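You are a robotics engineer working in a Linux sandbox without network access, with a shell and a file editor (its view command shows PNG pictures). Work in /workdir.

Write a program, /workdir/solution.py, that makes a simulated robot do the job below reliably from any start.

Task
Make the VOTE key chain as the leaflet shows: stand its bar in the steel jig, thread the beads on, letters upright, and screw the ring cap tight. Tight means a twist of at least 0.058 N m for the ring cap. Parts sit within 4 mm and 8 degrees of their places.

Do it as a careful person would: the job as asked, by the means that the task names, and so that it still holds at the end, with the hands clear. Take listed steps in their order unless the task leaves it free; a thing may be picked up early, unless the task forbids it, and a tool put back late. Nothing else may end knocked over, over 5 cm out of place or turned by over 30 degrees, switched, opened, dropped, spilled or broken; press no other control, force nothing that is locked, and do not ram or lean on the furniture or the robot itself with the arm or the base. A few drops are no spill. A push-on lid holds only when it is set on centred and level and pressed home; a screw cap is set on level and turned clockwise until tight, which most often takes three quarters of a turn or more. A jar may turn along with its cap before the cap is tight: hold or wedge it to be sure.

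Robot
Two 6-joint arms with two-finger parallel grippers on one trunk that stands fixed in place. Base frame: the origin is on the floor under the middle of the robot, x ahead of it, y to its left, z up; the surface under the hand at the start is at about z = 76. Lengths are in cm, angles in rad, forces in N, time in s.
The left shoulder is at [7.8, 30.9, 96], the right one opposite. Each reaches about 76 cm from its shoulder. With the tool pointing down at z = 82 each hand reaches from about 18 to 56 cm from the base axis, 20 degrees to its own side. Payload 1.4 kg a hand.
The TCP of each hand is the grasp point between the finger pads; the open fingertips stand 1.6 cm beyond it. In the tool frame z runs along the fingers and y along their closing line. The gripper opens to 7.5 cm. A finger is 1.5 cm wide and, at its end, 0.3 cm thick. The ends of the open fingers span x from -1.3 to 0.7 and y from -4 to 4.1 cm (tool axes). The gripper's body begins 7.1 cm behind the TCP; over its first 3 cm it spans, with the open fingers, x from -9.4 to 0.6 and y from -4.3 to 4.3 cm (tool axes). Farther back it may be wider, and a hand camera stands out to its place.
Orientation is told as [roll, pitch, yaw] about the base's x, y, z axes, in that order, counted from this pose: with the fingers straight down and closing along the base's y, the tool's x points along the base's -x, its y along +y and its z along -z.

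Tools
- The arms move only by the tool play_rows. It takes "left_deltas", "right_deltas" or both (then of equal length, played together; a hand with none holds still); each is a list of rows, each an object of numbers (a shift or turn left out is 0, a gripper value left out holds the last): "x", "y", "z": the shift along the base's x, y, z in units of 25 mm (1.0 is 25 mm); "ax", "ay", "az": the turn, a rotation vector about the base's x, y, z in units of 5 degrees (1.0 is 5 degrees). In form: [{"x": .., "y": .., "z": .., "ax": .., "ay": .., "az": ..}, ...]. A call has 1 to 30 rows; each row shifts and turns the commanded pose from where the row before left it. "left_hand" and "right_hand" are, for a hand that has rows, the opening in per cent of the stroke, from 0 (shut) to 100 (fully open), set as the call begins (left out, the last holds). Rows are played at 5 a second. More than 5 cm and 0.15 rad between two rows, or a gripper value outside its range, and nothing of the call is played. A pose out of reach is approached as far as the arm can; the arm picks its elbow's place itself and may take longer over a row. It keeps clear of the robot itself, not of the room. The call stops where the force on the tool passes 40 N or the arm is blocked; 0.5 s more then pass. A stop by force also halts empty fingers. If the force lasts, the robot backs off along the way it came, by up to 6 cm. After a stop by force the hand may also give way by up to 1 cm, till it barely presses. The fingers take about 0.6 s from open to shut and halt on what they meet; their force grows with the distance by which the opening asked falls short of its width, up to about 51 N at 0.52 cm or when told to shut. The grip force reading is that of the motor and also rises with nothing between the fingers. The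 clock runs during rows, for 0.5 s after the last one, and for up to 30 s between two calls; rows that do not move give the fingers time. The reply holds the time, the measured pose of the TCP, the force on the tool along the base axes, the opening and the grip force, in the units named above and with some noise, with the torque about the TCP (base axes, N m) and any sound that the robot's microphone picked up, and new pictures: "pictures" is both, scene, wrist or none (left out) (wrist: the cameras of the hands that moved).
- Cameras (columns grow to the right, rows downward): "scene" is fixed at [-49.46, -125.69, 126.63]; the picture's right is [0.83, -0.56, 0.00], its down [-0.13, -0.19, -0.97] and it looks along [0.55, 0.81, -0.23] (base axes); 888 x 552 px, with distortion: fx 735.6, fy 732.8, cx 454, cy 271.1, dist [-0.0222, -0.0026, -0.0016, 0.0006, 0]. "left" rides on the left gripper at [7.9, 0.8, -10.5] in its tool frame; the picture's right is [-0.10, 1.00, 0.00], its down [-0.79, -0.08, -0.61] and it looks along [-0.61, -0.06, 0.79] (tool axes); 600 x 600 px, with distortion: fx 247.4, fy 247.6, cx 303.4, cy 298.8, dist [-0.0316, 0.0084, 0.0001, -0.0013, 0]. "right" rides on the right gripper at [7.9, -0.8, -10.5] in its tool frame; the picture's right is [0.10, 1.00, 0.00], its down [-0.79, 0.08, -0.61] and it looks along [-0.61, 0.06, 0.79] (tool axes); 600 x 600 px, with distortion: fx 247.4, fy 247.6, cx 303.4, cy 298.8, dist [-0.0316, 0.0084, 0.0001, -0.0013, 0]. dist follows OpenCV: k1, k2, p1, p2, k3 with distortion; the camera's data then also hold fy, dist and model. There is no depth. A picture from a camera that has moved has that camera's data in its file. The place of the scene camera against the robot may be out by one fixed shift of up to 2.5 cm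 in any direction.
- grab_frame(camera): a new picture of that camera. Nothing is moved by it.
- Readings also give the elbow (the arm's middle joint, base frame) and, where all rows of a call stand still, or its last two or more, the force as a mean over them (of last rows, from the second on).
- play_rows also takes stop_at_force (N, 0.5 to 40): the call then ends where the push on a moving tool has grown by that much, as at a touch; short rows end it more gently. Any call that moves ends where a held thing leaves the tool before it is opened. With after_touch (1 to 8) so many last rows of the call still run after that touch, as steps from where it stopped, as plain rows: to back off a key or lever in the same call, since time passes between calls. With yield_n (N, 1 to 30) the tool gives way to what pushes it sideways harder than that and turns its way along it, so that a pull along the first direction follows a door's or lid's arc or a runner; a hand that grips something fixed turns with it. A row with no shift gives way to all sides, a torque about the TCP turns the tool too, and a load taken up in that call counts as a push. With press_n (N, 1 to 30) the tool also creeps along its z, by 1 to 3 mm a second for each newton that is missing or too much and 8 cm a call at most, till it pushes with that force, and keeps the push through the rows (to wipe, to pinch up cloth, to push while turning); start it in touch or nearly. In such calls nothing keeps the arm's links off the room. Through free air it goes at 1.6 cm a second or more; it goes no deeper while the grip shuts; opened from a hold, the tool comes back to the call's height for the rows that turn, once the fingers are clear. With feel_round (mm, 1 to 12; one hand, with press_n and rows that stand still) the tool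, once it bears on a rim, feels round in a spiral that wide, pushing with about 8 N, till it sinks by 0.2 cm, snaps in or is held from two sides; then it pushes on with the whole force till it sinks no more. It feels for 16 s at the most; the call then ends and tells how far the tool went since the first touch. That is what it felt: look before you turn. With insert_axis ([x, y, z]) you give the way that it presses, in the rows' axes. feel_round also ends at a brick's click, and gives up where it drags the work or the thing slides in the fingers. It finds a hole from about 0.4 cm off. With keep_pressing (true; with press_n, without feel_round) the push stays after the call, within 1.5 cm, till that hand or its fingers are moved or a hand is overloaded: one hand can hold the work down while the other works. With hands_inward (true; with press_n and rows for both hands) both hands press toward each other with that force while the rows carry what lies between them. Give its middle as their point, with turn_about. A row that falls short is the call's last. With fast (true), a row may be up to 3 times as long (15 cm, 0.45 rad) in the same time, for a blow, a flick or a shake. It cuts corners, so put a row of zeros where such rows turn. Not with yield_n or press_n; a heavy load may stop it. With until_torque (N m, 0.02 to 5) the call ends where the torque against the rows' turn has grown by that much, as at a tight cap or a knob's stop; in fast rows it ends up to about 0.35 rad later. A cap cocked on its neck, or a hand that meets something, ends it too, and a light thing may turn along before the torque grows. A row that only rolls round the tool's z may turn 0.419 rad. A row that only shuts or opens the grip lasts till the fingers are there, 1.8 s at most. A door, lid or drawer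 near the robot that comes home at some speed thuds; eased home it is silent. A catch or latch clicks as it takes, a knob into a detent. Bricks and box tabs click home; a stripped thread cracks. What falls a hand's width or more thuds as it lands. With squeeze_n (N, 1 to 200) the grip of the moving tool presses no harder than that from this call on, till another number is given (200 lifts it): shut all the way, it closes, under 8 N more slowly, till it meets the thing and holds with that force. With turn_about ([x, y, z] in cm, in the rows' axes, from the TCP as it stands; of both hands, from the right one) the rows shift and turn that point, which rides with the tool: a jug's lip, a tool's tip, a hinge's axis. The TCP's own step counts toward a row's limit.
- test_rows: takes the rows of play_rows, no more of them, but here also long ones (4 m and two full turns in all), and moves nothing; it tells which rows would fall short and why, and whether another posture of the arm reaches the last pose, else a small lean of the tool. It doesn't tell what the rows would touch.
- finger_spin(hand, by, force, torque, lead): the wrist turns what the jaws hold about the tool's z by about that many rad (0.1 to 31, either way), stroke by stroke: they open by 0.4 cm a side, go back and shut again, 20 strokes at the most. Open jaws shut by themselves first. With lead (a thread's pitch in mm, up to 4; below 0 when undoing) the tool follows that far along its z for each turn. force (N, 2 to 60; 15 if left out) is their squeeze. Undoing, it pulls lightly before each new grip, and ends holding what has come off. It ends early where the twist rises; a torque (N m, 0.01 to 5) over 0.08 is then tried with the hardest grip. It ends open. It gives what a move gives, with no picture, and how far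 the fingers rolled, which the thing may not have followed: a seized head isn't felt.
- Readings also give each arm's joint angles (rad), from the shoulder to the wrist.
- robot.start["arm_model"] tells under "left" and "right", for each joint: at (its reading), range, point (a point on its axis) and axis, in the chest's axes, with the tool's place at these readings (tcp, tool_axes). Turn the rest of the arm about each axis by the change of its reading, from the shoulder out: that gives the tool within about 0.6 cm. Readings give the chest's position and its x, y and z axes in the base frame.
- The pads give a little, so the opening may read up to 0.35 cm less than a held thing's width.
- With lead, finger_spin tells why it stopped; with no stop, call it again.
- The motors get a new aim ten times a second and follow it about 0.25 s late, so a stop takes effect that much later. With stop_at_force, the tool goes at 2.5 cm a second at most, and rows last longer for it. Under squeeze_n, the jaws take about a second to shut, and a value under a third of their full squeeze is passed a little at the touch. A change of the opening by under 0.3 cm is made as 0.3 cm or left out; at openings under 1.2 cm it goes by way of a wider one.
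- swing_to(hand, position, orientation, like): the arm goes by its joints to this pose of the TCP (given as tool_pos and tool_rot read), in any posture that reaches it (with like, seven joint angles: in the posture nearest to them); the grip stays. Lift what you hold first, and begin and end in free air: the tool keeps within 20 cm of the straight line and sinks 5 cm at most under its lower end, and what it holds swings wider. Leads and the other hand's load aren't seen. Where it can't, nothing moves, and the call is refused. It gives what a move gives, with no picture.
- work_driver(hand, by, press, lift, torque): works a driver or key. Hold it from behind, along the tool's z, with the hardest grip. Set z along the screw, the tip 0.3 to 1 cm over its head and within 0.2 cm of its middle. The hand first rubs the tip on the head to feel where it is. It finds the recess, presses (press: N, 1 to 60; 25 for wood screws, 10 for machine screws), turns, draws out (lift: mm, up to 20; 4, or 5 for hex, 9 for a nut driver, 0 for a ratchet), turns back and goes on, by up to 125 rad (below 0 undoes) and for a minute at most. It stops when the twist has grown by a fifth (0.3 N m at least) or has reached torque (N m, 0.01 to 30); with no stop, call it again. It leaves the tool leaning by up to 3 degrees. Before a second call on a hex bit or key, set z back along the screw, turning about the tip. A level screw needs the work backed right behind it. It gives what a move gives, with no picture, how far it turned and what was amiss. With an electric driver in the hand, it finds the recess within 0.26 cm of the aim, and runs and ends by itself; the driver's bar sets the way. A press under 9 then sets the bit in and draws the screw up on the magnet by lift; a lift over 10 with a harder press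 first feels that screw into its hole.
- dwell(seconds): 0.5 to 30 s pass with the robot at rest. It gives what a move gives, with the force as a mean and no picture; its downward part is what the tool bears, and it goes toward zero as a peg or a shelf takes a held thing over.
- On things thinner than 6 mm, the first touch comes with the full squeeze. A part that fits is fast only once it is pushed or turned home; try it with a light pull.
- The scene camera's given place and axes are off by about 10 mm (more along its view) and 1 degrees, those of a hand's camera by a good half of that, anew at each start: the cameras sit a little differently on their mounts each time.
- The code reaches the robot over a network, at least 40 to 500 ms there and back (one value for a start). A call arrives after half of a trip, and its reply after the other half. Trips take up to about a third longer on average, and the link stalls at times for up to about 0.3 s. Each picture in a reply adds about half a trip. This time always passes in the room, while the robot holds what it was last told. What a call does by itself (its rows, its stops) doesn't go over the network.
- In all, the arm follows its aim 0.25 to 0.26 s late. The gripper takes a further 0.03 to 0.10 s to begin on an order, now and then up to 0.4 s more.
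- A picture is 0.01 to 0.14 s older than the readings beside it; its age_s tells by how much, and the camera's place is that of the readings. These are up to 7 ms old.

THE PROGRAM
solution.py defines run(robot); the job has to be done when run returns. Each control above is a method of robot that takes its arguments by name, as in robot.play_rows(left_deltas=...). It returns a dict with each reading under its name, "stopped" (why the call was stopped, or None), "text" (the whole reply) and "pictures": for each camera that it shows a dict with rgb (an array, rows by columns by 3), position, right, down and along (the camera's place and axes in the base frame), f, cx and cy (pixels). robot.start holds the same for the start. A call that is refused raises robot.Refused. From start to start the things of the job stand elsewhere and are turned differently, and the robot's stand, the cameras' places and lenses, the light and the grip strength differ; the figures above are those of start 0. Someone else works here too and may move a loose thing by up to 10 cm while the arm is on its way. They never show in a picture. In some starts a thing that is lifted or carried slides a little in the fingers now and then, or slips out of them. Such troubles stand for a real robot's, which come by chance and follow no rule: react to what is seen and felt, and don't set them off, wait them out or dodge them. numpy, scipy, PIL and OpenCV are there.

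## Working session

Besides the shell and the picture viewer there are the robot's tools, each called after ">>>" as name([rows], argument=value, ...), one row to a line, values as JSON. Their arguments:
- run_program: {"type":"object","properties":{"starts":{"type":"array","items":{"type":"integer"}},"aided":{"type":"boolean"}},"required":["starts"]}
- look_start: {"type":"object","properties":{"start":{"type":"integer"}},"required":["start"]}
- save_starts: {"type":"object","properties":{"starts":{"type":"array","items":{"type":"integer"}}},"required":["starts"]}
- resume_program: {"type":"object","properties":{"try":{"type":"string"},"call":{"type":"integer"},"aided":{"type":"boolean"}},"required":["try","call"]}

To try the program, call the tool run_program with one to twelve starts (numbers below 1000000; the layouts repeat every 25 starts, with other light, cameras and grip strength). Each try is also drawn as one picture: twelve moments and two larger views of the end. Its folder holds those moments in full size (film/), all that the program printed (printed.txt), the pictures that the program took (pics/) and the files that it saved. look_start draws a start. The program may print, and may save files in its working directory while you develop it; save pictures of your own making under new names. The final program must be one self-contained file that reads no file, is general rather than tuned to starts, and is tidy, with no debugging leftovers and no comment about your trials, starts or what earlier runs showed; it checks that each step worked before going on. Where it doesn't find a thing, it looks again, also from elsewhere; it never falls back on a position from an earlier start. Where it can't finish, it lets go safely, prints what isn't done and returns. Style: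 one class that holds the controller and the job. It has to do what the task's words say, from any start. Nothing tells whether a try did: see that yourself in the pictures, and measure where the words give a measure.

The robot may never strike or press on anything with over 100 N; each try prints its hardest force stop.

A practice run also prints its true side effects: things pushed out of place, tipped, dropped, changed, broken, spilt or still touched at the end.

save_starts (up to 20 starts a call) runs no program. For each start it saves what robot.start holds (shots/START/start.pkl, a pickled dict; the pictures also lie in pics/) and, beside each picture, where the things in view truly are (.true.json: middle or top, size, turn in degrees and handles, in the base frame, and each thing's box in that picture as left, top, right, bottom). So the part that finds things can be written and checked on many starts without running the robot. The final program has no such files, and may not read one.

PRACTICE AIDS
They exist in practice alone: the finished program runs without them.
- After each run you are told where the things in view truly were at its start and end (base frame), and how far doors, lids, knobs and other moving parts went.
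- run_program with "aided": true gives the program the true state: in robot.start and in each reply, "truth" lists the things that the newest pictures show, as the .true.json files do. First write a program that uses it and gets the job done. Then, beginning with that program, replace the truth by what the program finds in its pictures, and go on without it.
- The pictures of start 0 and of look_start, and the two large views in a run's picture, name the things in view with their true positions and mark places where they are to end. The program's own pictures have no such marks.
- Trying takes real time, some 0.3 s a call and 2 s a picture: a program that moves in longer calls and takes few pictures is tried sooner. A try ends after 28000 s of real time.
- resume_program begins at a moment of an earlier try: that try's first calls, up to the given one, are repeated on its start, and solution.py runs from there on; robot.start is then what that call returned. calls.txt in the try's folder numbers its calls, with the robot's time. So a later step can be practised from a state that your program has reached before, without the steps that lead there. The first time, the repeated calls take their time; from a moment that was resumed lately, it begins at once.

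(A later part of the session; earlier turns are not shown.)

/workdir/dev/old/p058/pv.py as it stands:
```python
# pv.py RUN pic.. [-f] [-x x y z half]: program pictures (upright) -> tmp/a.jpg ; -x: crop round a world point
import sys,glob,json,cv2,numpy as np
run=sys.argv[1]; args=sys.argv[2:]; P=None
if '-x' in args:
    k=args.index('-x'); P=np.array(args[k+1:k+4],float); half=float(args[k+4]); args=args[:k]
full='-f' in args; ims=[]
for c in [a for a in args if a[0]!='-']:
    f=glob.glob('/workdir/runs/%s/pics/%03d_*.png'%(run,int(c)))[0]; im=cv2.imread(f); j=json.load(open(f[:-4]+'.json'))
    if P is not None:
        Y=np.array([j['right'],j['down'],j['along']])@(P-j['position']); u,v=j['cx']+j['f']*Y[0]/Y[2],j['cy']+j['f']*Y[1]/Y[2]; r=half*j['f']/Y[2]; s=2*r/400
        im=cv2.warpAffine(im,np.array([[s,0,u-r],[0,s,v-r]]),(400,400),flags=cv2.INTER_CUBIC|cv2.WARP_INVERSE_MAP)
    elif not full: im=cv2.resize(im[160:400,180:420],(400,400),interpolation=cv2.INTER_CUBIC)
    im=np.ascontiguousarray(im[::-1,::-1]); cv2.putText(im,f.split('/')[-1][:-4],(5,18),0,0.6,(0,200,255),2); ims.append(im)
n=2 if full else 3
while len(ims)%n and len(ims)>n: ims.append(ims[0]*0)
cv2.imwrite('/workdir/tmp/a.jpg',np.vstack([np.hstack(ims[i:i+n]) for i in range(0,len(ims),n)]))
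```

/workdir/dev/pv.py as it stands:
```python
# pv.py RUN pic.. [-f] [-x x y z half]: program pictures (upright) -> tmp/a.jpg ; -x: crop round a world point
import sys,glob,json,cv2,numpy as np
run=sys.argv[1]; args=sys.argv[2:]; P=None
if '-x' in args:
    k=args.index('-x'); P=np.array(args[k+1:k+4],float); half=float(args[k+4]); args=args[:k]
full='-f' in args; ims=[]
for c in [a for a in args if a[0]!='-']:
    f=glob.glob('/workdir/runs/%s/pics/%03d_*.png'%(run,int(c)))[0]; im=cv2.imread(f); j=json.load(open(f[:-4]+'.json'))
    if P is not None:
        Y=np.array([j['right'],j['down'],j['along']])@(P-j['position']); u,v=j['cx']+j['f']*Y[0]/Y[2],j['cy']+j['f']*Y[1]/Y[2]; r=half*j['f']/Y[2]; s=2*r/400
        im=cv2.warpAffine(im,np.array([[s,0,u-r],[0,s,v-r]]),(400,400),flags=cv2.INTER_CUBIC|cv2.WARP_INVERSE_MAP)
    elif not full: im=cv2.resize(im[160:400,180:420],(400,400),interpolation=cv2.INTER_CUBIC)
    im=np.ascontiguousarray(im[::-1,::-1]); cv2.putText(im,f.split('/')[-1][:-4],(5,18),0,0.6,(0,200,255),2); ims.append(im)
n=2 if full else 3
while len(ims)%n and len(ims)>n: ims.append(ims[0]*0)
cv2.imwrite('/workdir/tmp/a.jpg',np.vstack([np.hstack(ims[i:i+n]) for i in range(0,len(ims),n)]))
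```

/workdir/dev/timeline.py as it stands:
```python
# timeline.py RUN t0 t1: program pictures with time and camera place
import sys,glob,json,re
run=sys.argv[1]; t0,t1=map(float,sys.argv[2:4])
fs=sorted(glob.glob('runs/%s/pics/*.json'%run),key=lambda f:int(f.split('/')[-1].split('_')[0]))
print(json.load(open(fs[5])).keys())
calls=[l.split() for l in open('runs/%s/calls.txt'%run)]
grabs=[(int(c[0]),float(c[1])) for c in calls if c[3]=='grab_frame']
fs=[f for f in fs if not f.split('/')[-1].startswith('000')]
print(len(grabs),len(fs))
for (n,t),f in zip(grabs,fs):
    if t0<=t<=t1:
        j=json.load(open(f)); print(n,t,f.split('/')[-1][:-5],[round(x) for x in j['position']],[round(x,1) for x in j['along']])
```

```bash
cd /workdir; cmp solution.py dev/old/main_068.py && echo same; ./py dev/endview.py 068_start276:44.3:-6.7 068_start277:48.2:-18.1 068_start279:47.5:-15.0 068_start280:44.6:-14.7 068_start287:45.2:-28.7 068_start289:45.4:-9.5
python3 - <<'E'
for s in (277,287,289):
    calls=[l.split() for l in open('runs/068_start%d/calls.txt'%s)]
    run=0; out=[]
    for c in calls:
        if c[3]=='play_rows': run+=1
        else:
            if run>=3: out.append((int(c[0]),int(float(c[1])),run))
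            run=0
    print(s,out)
E
./py dev/timeline.py 068_start287 150 1000 | grep -E "right \[2[345], -(29|30|31), 10[345]\]"
```

```text
same
277 [(80, 187, 3), (84, 197, 3), (92, 210, 3), (186, 448, 3), (190, 459, 3), (201, 476, 3), (215, 501, 3), (219, 513, 3), (228, 529, 4), (247, 572, 3), (251, 583, 3), (256, 593, 4), (270, 619, 3), (274, 630, 3), (286, 648, 4), (304, 686, 3), (308, 698, 3), (317, 711, 4), (335, 746, 3), (339, 757, 3), (348, 771, 4), (366, 809, 3), (370, 820, 3), (381, 833, 3), (403, 875, 3), (408, 890, 4), (416, 901, 3), (435, 939, 6), (446, 960, 6), (457, 982, 6), (468, 1004, 6), (479, 1026, 6), (490, 1047, 6), (503, 1071, 6), (514, 1092, 6), (525, 1114, 6), (536, 1135, 6), (547, 1156, 6), (558, 1178, 6), (569, 1201, 6), (580, 1222, 6), (595, 1248, 6), (610, 1275, 6)]
287 [(139, 314, 3), (143, 324, 3), (154, 338, 3), (168, 379, 3), (172, 393, 3), (186, 409, 3), (200, 432, 3), (208, 445, 4), (222, 468, 3), (226, 484, 3), (232, 495, 4), (254, 536, 3), (258, 549, 3), (264, 560, 4), (282, 593, 3), (286, 605, 3), (295, 617, 4), (313, 649, 3), (317, 661, 3), (329, 675, 4), (347, 713, 3), (351, 724, 3), (362, 735, 3), (385, 781, 4), (476, 953, 3), (481, 970, 4), (486, 977, 3), (503, 1012, 6), (516, 1037, 6), (527, 1062, 6), (538, 1087, 6), (549, 1112, 6), (560, 1136, 6), (571, 1160, 6), (582, 1186, 6), (593, 1211, 6)]
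289 [(74, 149, 3), (78, 157, 3), (93, 176, 4), (107, 211, 3), (111, 220, 3), (122, 233, 3), (134, 251, 3), (138, 260, 3), (144, 271, 4), (250, 481, 3), (254, 493, 3), (259, 500, 4), (274, 531, 3), (278, 539, 3), (287, 551, 4), (306, 584, 3), (310, 594, 3), (319, 605, 4), (337, 634, 3), (341, 643, 3), (350, 653, 4), (369, 694, 3), (373, 704, 3), (381, 712, 3), (393, 745, 3), (405, 757, 3), (410, 772, 4), (421, 782, 3), (438, 811, 6), (449, 832, 6), (460, 851, 6), (471, 869, 6), (482, 888, 6), (493, 908, 6), (506, 928, 6), (521, 950, 6), (532, 968, 6), (547, 990, 6), (560, 1011, 6), (573, 1031, 6), (588, 1053, 6), (599, 1071, 6), (614, 1093, 6), (625, 1114, 6)]
385 781.4 427_right [24, -30, 104] [0.8, 0.0, -0.6]
```

View /workdir/tmp/a.jpg

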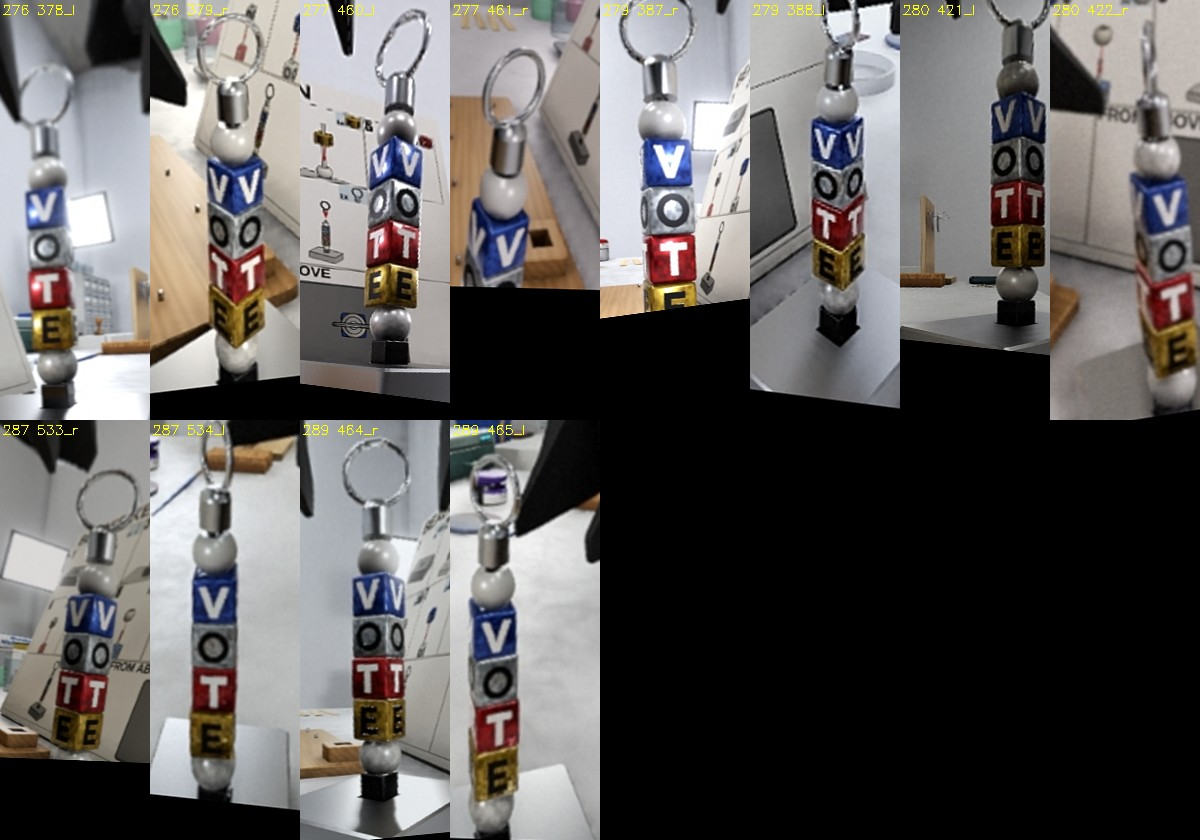

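>>> run_program(starts=[281,282,290,292,294,298])

```text
start 281: the program ran to its end; ended at 1197 s after 542 calls; force stops 0; side effects: none; picture: runs/069_start281/film.png
truly, at the start (base frame, cm): beading jig middle [38.9, -29.1, 77.1], turned -101.0 degrees; key chain bar middle [43.6, -13.8, 83.2], turned -90.0 degrees; round bead middle [43.4, -4.7, 77.5], turned -79.0 degrees; gold e bead middle [48.0, -7.9, 76.8], turned 0.0 degrees; red t bead middle [38.4, 5.8, 77.6], turned -85.0 degrees; silver o bead middle [34.6, -6.3, 76.8], turned -128.0 degrees; blue v bead middle [34.2, -1.1, 76.8], turned -110.0 degrees; round bead middle [46.0, -18.0, 76.7], turned -47.0 degrees; ring cap middle [45.4, 0.3, 77.2], turned 54.0 degrees; key chain leaflet middle [56.0, -15.0, 90.5], turned -90.0 degrees; bead board middle [41.0, -4.0, 77.0], turned -90.0 degrees; kitchen scale tare button middle [60.9, 16.5, 77.9], slid to -0.0 (shut 0.0, open 0.2); charm mould middle [69.5, -28.0, 76.4], turned -90.0 degrees
truly, at the end (base frame, cm): beading jig middle [38.9, -29.1, 77.1], turned -101.0 degrees; key chain bar middle [38.9, -29.1, 83.2], turned -12.0 degrees; round bead middle [38.9, -29.1, 88.1], turned -7.0 degrees; gold e bead middle [38.9, -29.1, 81.4], turned -98.0 degrees; red t bead middle [38.9, -29.1, 83.1], turned -9.0 degrees; silver o bead middle [38.9, -29.1, 84.8], turned -99.0 degrees; blue v bead middle [38.9, -29.1, 86.5], turned 172.0 degrees; round bead middle [38.9, -29.2, 79.9], turned 43.0 degrees; ring cap middle [38.9, -29.1, 90.9], turned -4.0 degrees; stir stick middle [43.4, 48.2, 76.1], turned -94.0 degrees; stir stick middle [46.6, 49.0, 76.1], turned -89.0 degrees; stir stick middle [49.8, 48.2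, 76.1], turned -92.0 degrees; stir stick middle [53.0, 49.0, 76.1], turned -87.0 degrees; mixing cup middle [65.0, 40.0, 80.3], turned -90.0 degrees; key chain leaflet middle [56.0, -15.0, 90.5], turned -90.0 degrees; green silicone cup middle [64.0, 55.0, 78.8], turned -90.0 degrees
truly, parts that move: kitchen scale tare button slides from 0 (shut) to 2 (open) mm: -0 at the start, -0 to -0 on the way, -0 at the end; charm mould left edge turns from 0 (shut) to 80 (open) degrees: 0 at the start, 0 to 0 on the way, 0 at the end; letter mould left edge turns from 0 (shut) to 80 (open) degrees: 0 at the start, 0 to 0 on the way, 0 at the end; charm mould right edge turns from 0 (shut) to 80 (open) degrees: -0 at the start, -0 to -0 on the way, -0 at the end
Trouble: the first round could not be taken where it was.
The key chain is made and its cap is tight.

start 282: the program ran to its end; ended at 999 s after 489 calls; force stops 0; side effects: none; picture: runs/069_start282/film.png
truly, at the start (base frame, cm): beading jig middle [41.6, -7.6, 77.1], turned -79.0 degrees; key chain bar middle [43.6, 1.2, 83.2], turned -90.0 degrees; round bead middle [34.6, 13.7, 76.7], turned 117.0 degrees; gold e bead middle [37.4, 17.3, 77.6], turned -105.0 degrees; red t bead middle [49.4, 21.8, 76.8], turned -105.0 degrees; silver o bead middle [42.6, 17.9, 77.6], turned -78.0 degrees; blue v bead middle [42.6, 24.3, 77.3], turned -47.0 degrees; round bead middle [38.4, 8.0, 77.5], turned -90.0 degrees; ring cap middle [38.4, 1.2, 78.9], turned -90.0 degrees; bead board middle [41.0, 11.0, 77.0], turned -90.0 degrees; key chain leaflet middle [54.4, -3.0, 90.5], turned -90.0 degrees; kitchen scale tare button middle [60.9, 31.5, 77.9], slid to -0.0 (shut 0.0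, open 0.2); letter mould left edge middle [69.3, 16.6, 76.5], turned to 0.0 degrees (shut 0.0, open 80.0)
truly, at the end (base frame, cm): beading jig middle [41.6, -7.6, 77.1], turned -79.0 degrees; key chain bar middle [41.6, -7.6, 83.2], turned -80.0 degrees; round bead middle [41.6, -7.6, 88.1], turned 153.0 degrees; gold e bead middle [41.5, -7.6, 81.4], turned -78.0 degrees; red t bead middle [41.6, -7.6, 83.1], turned -78.0 degrees; silver o bead middle [41.5, -7.6, 84.8], turned 12.0 degrees; blue v bead middle [41.5, -7.6, 86.5], turned -79.0 degrees; round bead middle [41.6, -7.6, 79.9], turned -64.0 degrees; ring cap middle [41.6, -7.6, 90.9], turned -124.0 degrees; silver key clip middle [40.5, -71.1, 76.2], turned -90.0 degrees; kitchen scale tare button middle [60.9, 31.5, 77.9], slid to -0.0 (shut 0.0, open 0.2); bead board middle [41.0, 11.0, 77.0], turned -90.0 degrees; art brush middle [59.5, -59.0, 76.5], turned -88.0 degrees; coaster mould middle [65.0, -38.5, 76.8], turned -90.0 degrees; brass key clip middle [39.5, -75.6, 76.2], turned -90.0 degrees; brass key clip gate middle [40.6, -75.9, 76.2], turned to -0.0 degrees (shut 0.0, open 30.0)
truly, parts that move: kitchen scale tare button slides from 0 (shut) to 2 (open) mm: -0 at the start, -0 to -0 on the way, -0 at the end; letter mould left edge turns from 0 (shut) to 80 (open) degrees: 0 at the start, 0 to 0 on the way, 0 at the end; charm mould right edge turns from 0 (shut) to 80 (open) degrees: -0 at the start, -0 to -0 on the way, -0 at the end; letter mould right edge turns from 0 (shut) to 80 (open) degrees: 0 at the start, 0 to 0 on the way, 0 at the end; brass key clip gate turns from 0 (shut) to 30 (open) degrees: -0 at the start, -0 to -0 on the way, -0 at the end
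The key chain is made and its cap is tight.

start 290: the program ran to its end; ended at 1132 s after 634 calls; force stops 0; side effects: none; picture: runs/069_start290/film.png
truly, at the start (base frame, cm): beading jig middle [50.7, -27.9, 77.1], turned -81.0 degrees; key chain bar middle [53.6, -13.8, 83.2], turned -90.0 degrees; round bead middle [55.4, -2.6, 77.5], turned 110.0 degrees; gold e bead middle [51.0, 0.1, 77.6], turned -68.0 degrees; red t bead middle [52.5, 10.0, 76.8], turned -87.0 degrees; silver o bead middle [57.1, 9.3, 76.8], turned -179.0 degrees; blue v bead middle [44.7, 0.5, 76.8], turned 80.0 degrees; round bead middle [48.3, -17.9, 76.7], turned -70.0 degrees; ring cap middle [45.5, -9.1, 76.9], turned 78.0 degrees; stir stick middle [53.4, 48.2, 76.1], turned -94.0 degrees; bead board middle [51.0, -4.0, 77.0], turned -90.0 degrees; stir stick middle [56.6, 49.0, 76.1], turned -89.0 degrees; key chain leaflet middle [66.0, -15.0, 90.5], turned -90.0 degrees; stir stick middle [59.8, 48.2, 76.1], turned -92.0 degrees; stir stick middle [63.0, 49.0, 76.1], turned -87.0 degrees
truly, at the end (base frame, cm): beading jig middle [50.7, -27.9, 77.1], turned -81.0 degrees; key chain bar middle [50.7, -27.9, 83.2], turned -82.0 degrees; round bead middle [50.7, -27.9, 79.9], turned 157.0 degrees; gold e bead middle [50.7, -28.0, 81.4], turned -81.0 degrees; red t bead middle [50.7, -28.0, 83.1], turned 11.0 degrees; silver o bead middle [50.7, -28.0, 84.8], turned -169.0 degrees; blue v bead middle [50.7, -28.0, 86.5], turned 101.0 degrees; round bead middle [50.7, -28.0, 88.1], turned -117.0 degrees; ring cap middle [50.7, -27.9, 90.9], turned 86.0 degrees; stir stick middle [53.4, 48.2, 76.1], turned -94.0 degrees; stir stick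 middle [56.6, 49.0, 76.1], turned -89.0 degrees; stir stick middle [59.8, 48.2, 76.1], turned -92.0 degrees; stir stick middle [63.0, 49.0, 76.1], turned -87.0 degrees; key chain leaflet middle [66.0, -15.0, 90.5], turned -90.0 degrees
truly, parts that move: kitchen scale tare button slides from 0 (shut) to 2 (open) mm: -0 at the start, -0 to -0 on the way, -0 at the end; letter mould left edge turns from 0 (shut) to 80 (open) degrees: 0 at the start, 0 to 0 on the way, 0 at the end; charm mould right edge turns from 0 (shut) to 80 (open) degrees: -0 at the start, -0 to -0 on the way, -0 at the end; charm mould left edge turns from 0 (shut) to 80 (open) degrees: 0 at the start, 0 to 0 on the way, 0 at the end; letter mould right edge turns from 0 (shut) to 80 (open) degrees: 0 at the start, 0 to 0 on the way, 0 at the end
Trouble: the T could not be taken where it was.
The key chain is made and its cap is tight.

start 292: the program ran to its end; ended at 1073 s after 566 calls; force stops 0; side effects: none; picture: runs/069_start292/film.png
truly, at the start (base frame, cm): beading jig middle [53.1, -19.7, 77.1], turned -2.0 degrees; key chain bar middle [52.7, -5.1, 83.2], turned -87.0 degrees; round bead middle [56.8, 14.7, 76.7], turned -2.0 degrees; gold e bead middle [52.4, 1.7, 77.6], turned -99.0 degrees; red t bead middle [46.7, 14.2, 77.6], turned -82.0 degrees; silver o bead middle [56.4, 19.1, 76.8], turned -125.0 degrees; blue v bead middle [47.1, 10.5, 77.6], turned 141.0 degrees; round bead middle [41.8, 1.8, 76.7], turned -54.0 degrees; ring cap middle [48.3, -7.3, 77.3], turned 89.0 degrees; bead board middle [49.7, 4.5, 77.0], turned -87.0 degrees; key chain leaflet middle [66.0, -5.0, 90.5], turned -90.0 degrees
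truly, at the end (base frame, cm): beading jig middle [53.1, -19.7, 77.1], turned -2.0 degrees; key chain bar middle [53.1, -19.7, 83.2], turned -94.0 degrees; round bead middle [53.1, -19.7, 79.9], turned -30.0 degrees; gold e bead middle [53.1, -19.7, 81.4], turned -91.0 degrees; red t bead middle [53.1, -19.7, 83.1], turned 0.0 degrees; silver o bead middle [53.1, -19.7, 84.8], turned -92.0 degrees; blue v bead middle [53.1, -19.7, 86.5], turned 179.0 degrees; round bead middle [53.0, -19.7, 88.1], turned -36.0 degrees; ring cap middle [53.1, -19.7, 90.9], turned 123.0 degrees; stir stick middle [53.4, 58.2, 76.1], turned -94.0 degrees; stir stick middle [56.6, 59.0, 76.1], turned -89.0 degrees; stir stick middle [59.8, 58.2, 76.1], turned -92.0 degrees; stir stick middle [63.0, 59.0, 76.1], turned -87.0 degrees; silver key clip middle [50.5, -76.1, 76.2], turned -90.0 degrees
truly, parts that move: kitchen scale tare button slides from 0 (shut) to 2 (open) mm: -0 at the start, -0 to -0 on the way, -0 at the end; charm mould right edge turns from 0 (shut) to 80 (open) degrees: -0 at the start, -0 to -0 on the way, -0 at the end; letter mould left edge turns from 0 (shut) to 80 (open) degrees: 0 at the start, 0 to 0 on the way, 0 at the end; charm mould left edge turns from 0 (shut) to 80 (open) degrees: 0 at the start, 0 to 0 on the way, 0 at the end
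The key chain is made and its cap is tight.

start 294: the program ran to its end; ended at 958 s after 444 calls; force stops 0; side effects: none; picture: runs/069_start294/film.png
truly, at the start (base frame, cm): beading jig middle [42.5, -15.0, 77.1], turned -90.0 degrees; key chain bar middle [43.6, -3.8, 83.2], turned -90.0 degrees; round bead middle [35.9, 19.9, 76.7], turned 126.0 degrees; gold e bead middle [43.6, 3.0, 77.6], turned -102.0 degrees; red t bead middle [34.6, 13.7, 76.8], turned -32.0 degrees; silver o bead middle [42.1, 19.5, 76.8], turned -90.0 degrees; blue v bead middle [38.4, 9.4, 77.6], turned -96.0 degrees; round bead middle [45.0, 10.8, 77.5], turned 75.0 degrees; ring cap middle [36.5, 3.4, 77.1], turned 90.0 degrees; bead board middle [41.0, 6.0, 77.0], turned -90.0 degrees; key chain leaflet middle [55.1, -6.1, 90.5], turned -90.0 degrees; kitchen scale tare button middle [60.9, 26.5, 77.9], slid to -0.0 (shut 0.0, open 0.2); charm mould left edge middle [69.5, -11.8, 76.2], turned to 0.0 degrees (shut 0.0, open 80.0); charm mould middle [69.5, -18.0, 76.4], turned -90.0 degrees
truly, at the end (base frame, cm): beading jig middle [42.5, -15.0, 77.1], turned -90.0 degrees; key chain bar middle [42.5, -15.0, 83.2], turned -92.0 degrees; round bead middle [42.4, -15.0, 88.1], turned 115.0 degrees; gold e bead middle [42.5, -15.0, 81.4], turned 2.0 degrees; red t bead middle [42.5, -15.0, 83.1], turned 1.0 degrees; silver o bead middle [42.4, -15.0, 84.8], turned -89.0 degrees; blue v bead middle [42.5, -15.0, 86.5], turned 2.0 degrees; round bead middle [42.5, -15.0, 79.9], turned 138.0 degrees; ring cap middle [42.5, -15.0, 90.9], turned -52.0 degrees; stir stick middle [43.4, 58.2, 76.1], turned -94.0 degrees; stir stick middle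 [46.6, 59.0, 76.1], turned -89.0 degrees; stir stick middle [49.8, 58.2, 76.1], turned -92.0 degrees; stir stick middle [53.0, 59.0, 76.1], turned -87.0 degrees; coaster mould middle [65.0, -43.5, 76.8], turned -90.0 degrees; silver key clip middle [40.5, -76.1, 76.2], turned -90.0 degrees; art brush middle [59.5, -64.0, 76.5], turned -88.0 degrees
truly, parts that move: kitchen scale tare button slides from 0 (shut) to 2 (open) mm: -0 at the start, -0 to -0 on the way, -0 at the end; charm mould left edge turns from 0 (shut) to 80 (open) degrees: 0 at the start, 0 to 0 on the way, 0 at the end; charm mould right edge turns from 0 (shut) to 80 (open) degrees: -0 at the start, -0 to -0 on the way, -0 at the end; letter mould left edge turns from 0 (shut) to 80 (open) degrees: 0 at the start, 0 to 0 on the way, 0 at the end; letter mould right edge turns from 0 (shut) to 80 (open) degrees: 0 at the start, 0 to 0 on the way, 0 at the end
The key chain is made and its cap is tight.

start 298: the program ran to its end; ended at 1271 s after 647 calls; force stops 0; side effects: none; picture: runs/069_start298/film.png
truly, at the start (base frame, cm): beading jig middle [48.7, -14.9, 77.1], turned -13.0 degrees; key chain bar middle [53.6, 1.2, 83.2], turned -90.0 degrees; round bead middle [50.9, 24.5, 76.7], turned 111.0 degrees; gold e bead middle [53.7, 11.3, 77.6], turned -150.0 degrees; red t bead middle [48.4, 20.8, 77.6], turned -85.0 degrees; silver o bead middle [56.6, 24.9, 76.8], turned -112.0 degrees; blue v bead middle [48.4, 14.4, 77.6], turned -96.0 degrees; round bead middle [44.5, -2.4, 76.7], turned -66.0 degrees; ring cap middle [44.4, 21.0, 76.5], turned 7.0 degrees; bead board middle [51.0, 11.0, 77.0], turned -90.0 degrees; silver key clip middle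 [50.5, -71.1, 76.2], turned -90.0 degrees; brass key clip middle [49.5, -75.6, 76.2], turned -90.0 degrees; key chain leaflet middle [65.1, -1.9, 90.5], turned -89.0 degrees
truly, at the end (base frame, cm): beading jig middle [48.7, -14.9, 77.1], turned -13.0 degrees; key chain bar middle [48.7, -14.9, 83.2], turned -103.0 degrees; round bead middle [48.7, -14.9, 79.9], turned 86.0 degrees; gold e bead middle [48.7, -14.8, 81.4], turned -102.0 degrees; red t bead middle [48.7, -14.8, 83.1], turned -12.0 degrees; silver o bead middle [48.7, -14.8, 84.8], turned 168.0 degrees; blue v bead middle [48.7, -14.8, 86.5], turned -103.0 degrees; round bead middle [48.7, -14.8, 88.1], turned -12.0 degrees; ring cap middle [48.7, -14.9, 90.9], turned 33.0 degrees; silver key clip middle [50.5, -71.1, 76.2], turned -90.0 degrees; bead board middle [50.9, 11.0, 77.0], turned -90.0 degrees; brass key clip middle [49.5, -75.6, 76.2], turned -90.0 degrees
truly, parts that move: kitchen scale tare button slides from 0 (shut) to 2 (open) mm: -0 at the start, -0 to -0 on the way, -0 at the end; charm mould right edge turns from 0 (shut) to 80 (open) degrees: -0 at the start, -0 to -0 on the way, -0 at the end; letter mould left edge turns from 0 (shut) to 80 (open) degrees: 0 at the start, 0 to 0 on the way, 0 at the end; letter mould right edge turns from 0 (shut) to 80 (open) degrees: 0 at the start, 0 to 0 on the way, 0 at the end; charm mould left edge turns from 0 (shut) to 80 (open) degrees: 0 at the start, 0 to 0 on the way, 0 at the end
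Trouble: the E could not be taken where it was.
The key chain is made and its cap is tight.
```

```bash
cd /workdir; cmp solution.py runs/069_start298/solution.py && echo "solution = tested version"; grep -n -i -E "start [0-9]|trial|debug|TODO|runs?/|truth|aided" solution.py; grep -c "^class " solution.py; grep -n -E "^[A-Z, ]*TWIST" solution.py
./py dev/timeline.py 068_start287 760 782 | tail -5; sed -n 378,385p runs/068_start287/calls.txt | tr '\n' ';'
./py dev/pv.py 068_start287 $(./py dev/timeline.py 068_start287 760 780 | tail -3 | awk '{split($3,a,"_"); print a[1]}'); cp tmp/a.jpg tmp/b.jpg
./py dev/endview.py 069_start281:38.9:-29.1 069_start282:41.6:-7.6 069_start290:50.7:-27.9 069_start292:53.1:-19.7 069_start294:42.5:-15.0 069_start298:48.7:-14.9
```

```text
solution = tested version
1
43:STROKE, TOUCH, LIGHT, SQUEEZE, FIRM, TWIST = 7.5, 5.0, 18.0, 35.0, 50.0, 0.08
374 767.4 416_right [38, -25, 81] [0.5, 0.9, -0.1]
376 769.5 418_right [38, -25, 79] [0.5, 0.9, -0.1]
378 771.2 420_right [38, -25, 79] [0.5, 0.9, -0.1]
380 772.9 422_right [38, -25, 79] [0.5, 0.9, -0.1]
385 781.4 427_right [24, -30, 104] [0.8, 0.0, -0.6]
378 771.2 s grab_frame;379 772.8 s play_rows;380 772.9 s grab_frame;381 774.5 s play_rows;382 776.0 s play_rows;383 778.5 s play_rows;384 781.3 s play_rows;385 781.4 s grab_frame;
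```

View /workdir/tmp/a.jpg

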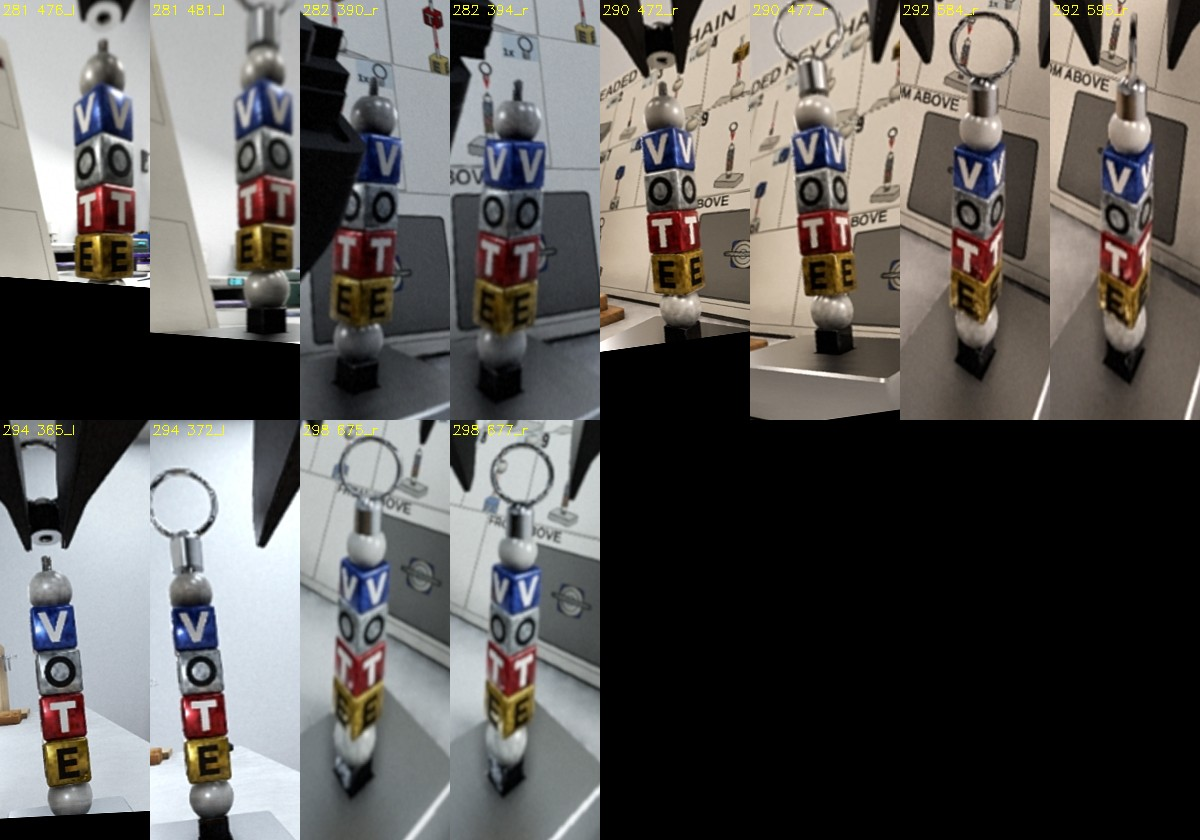

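View /workdir/tmp/b.jpg

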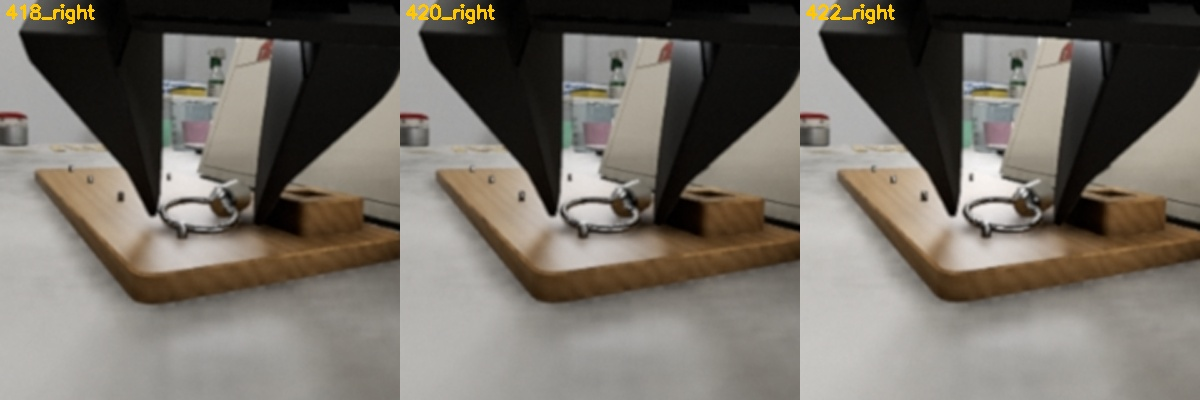

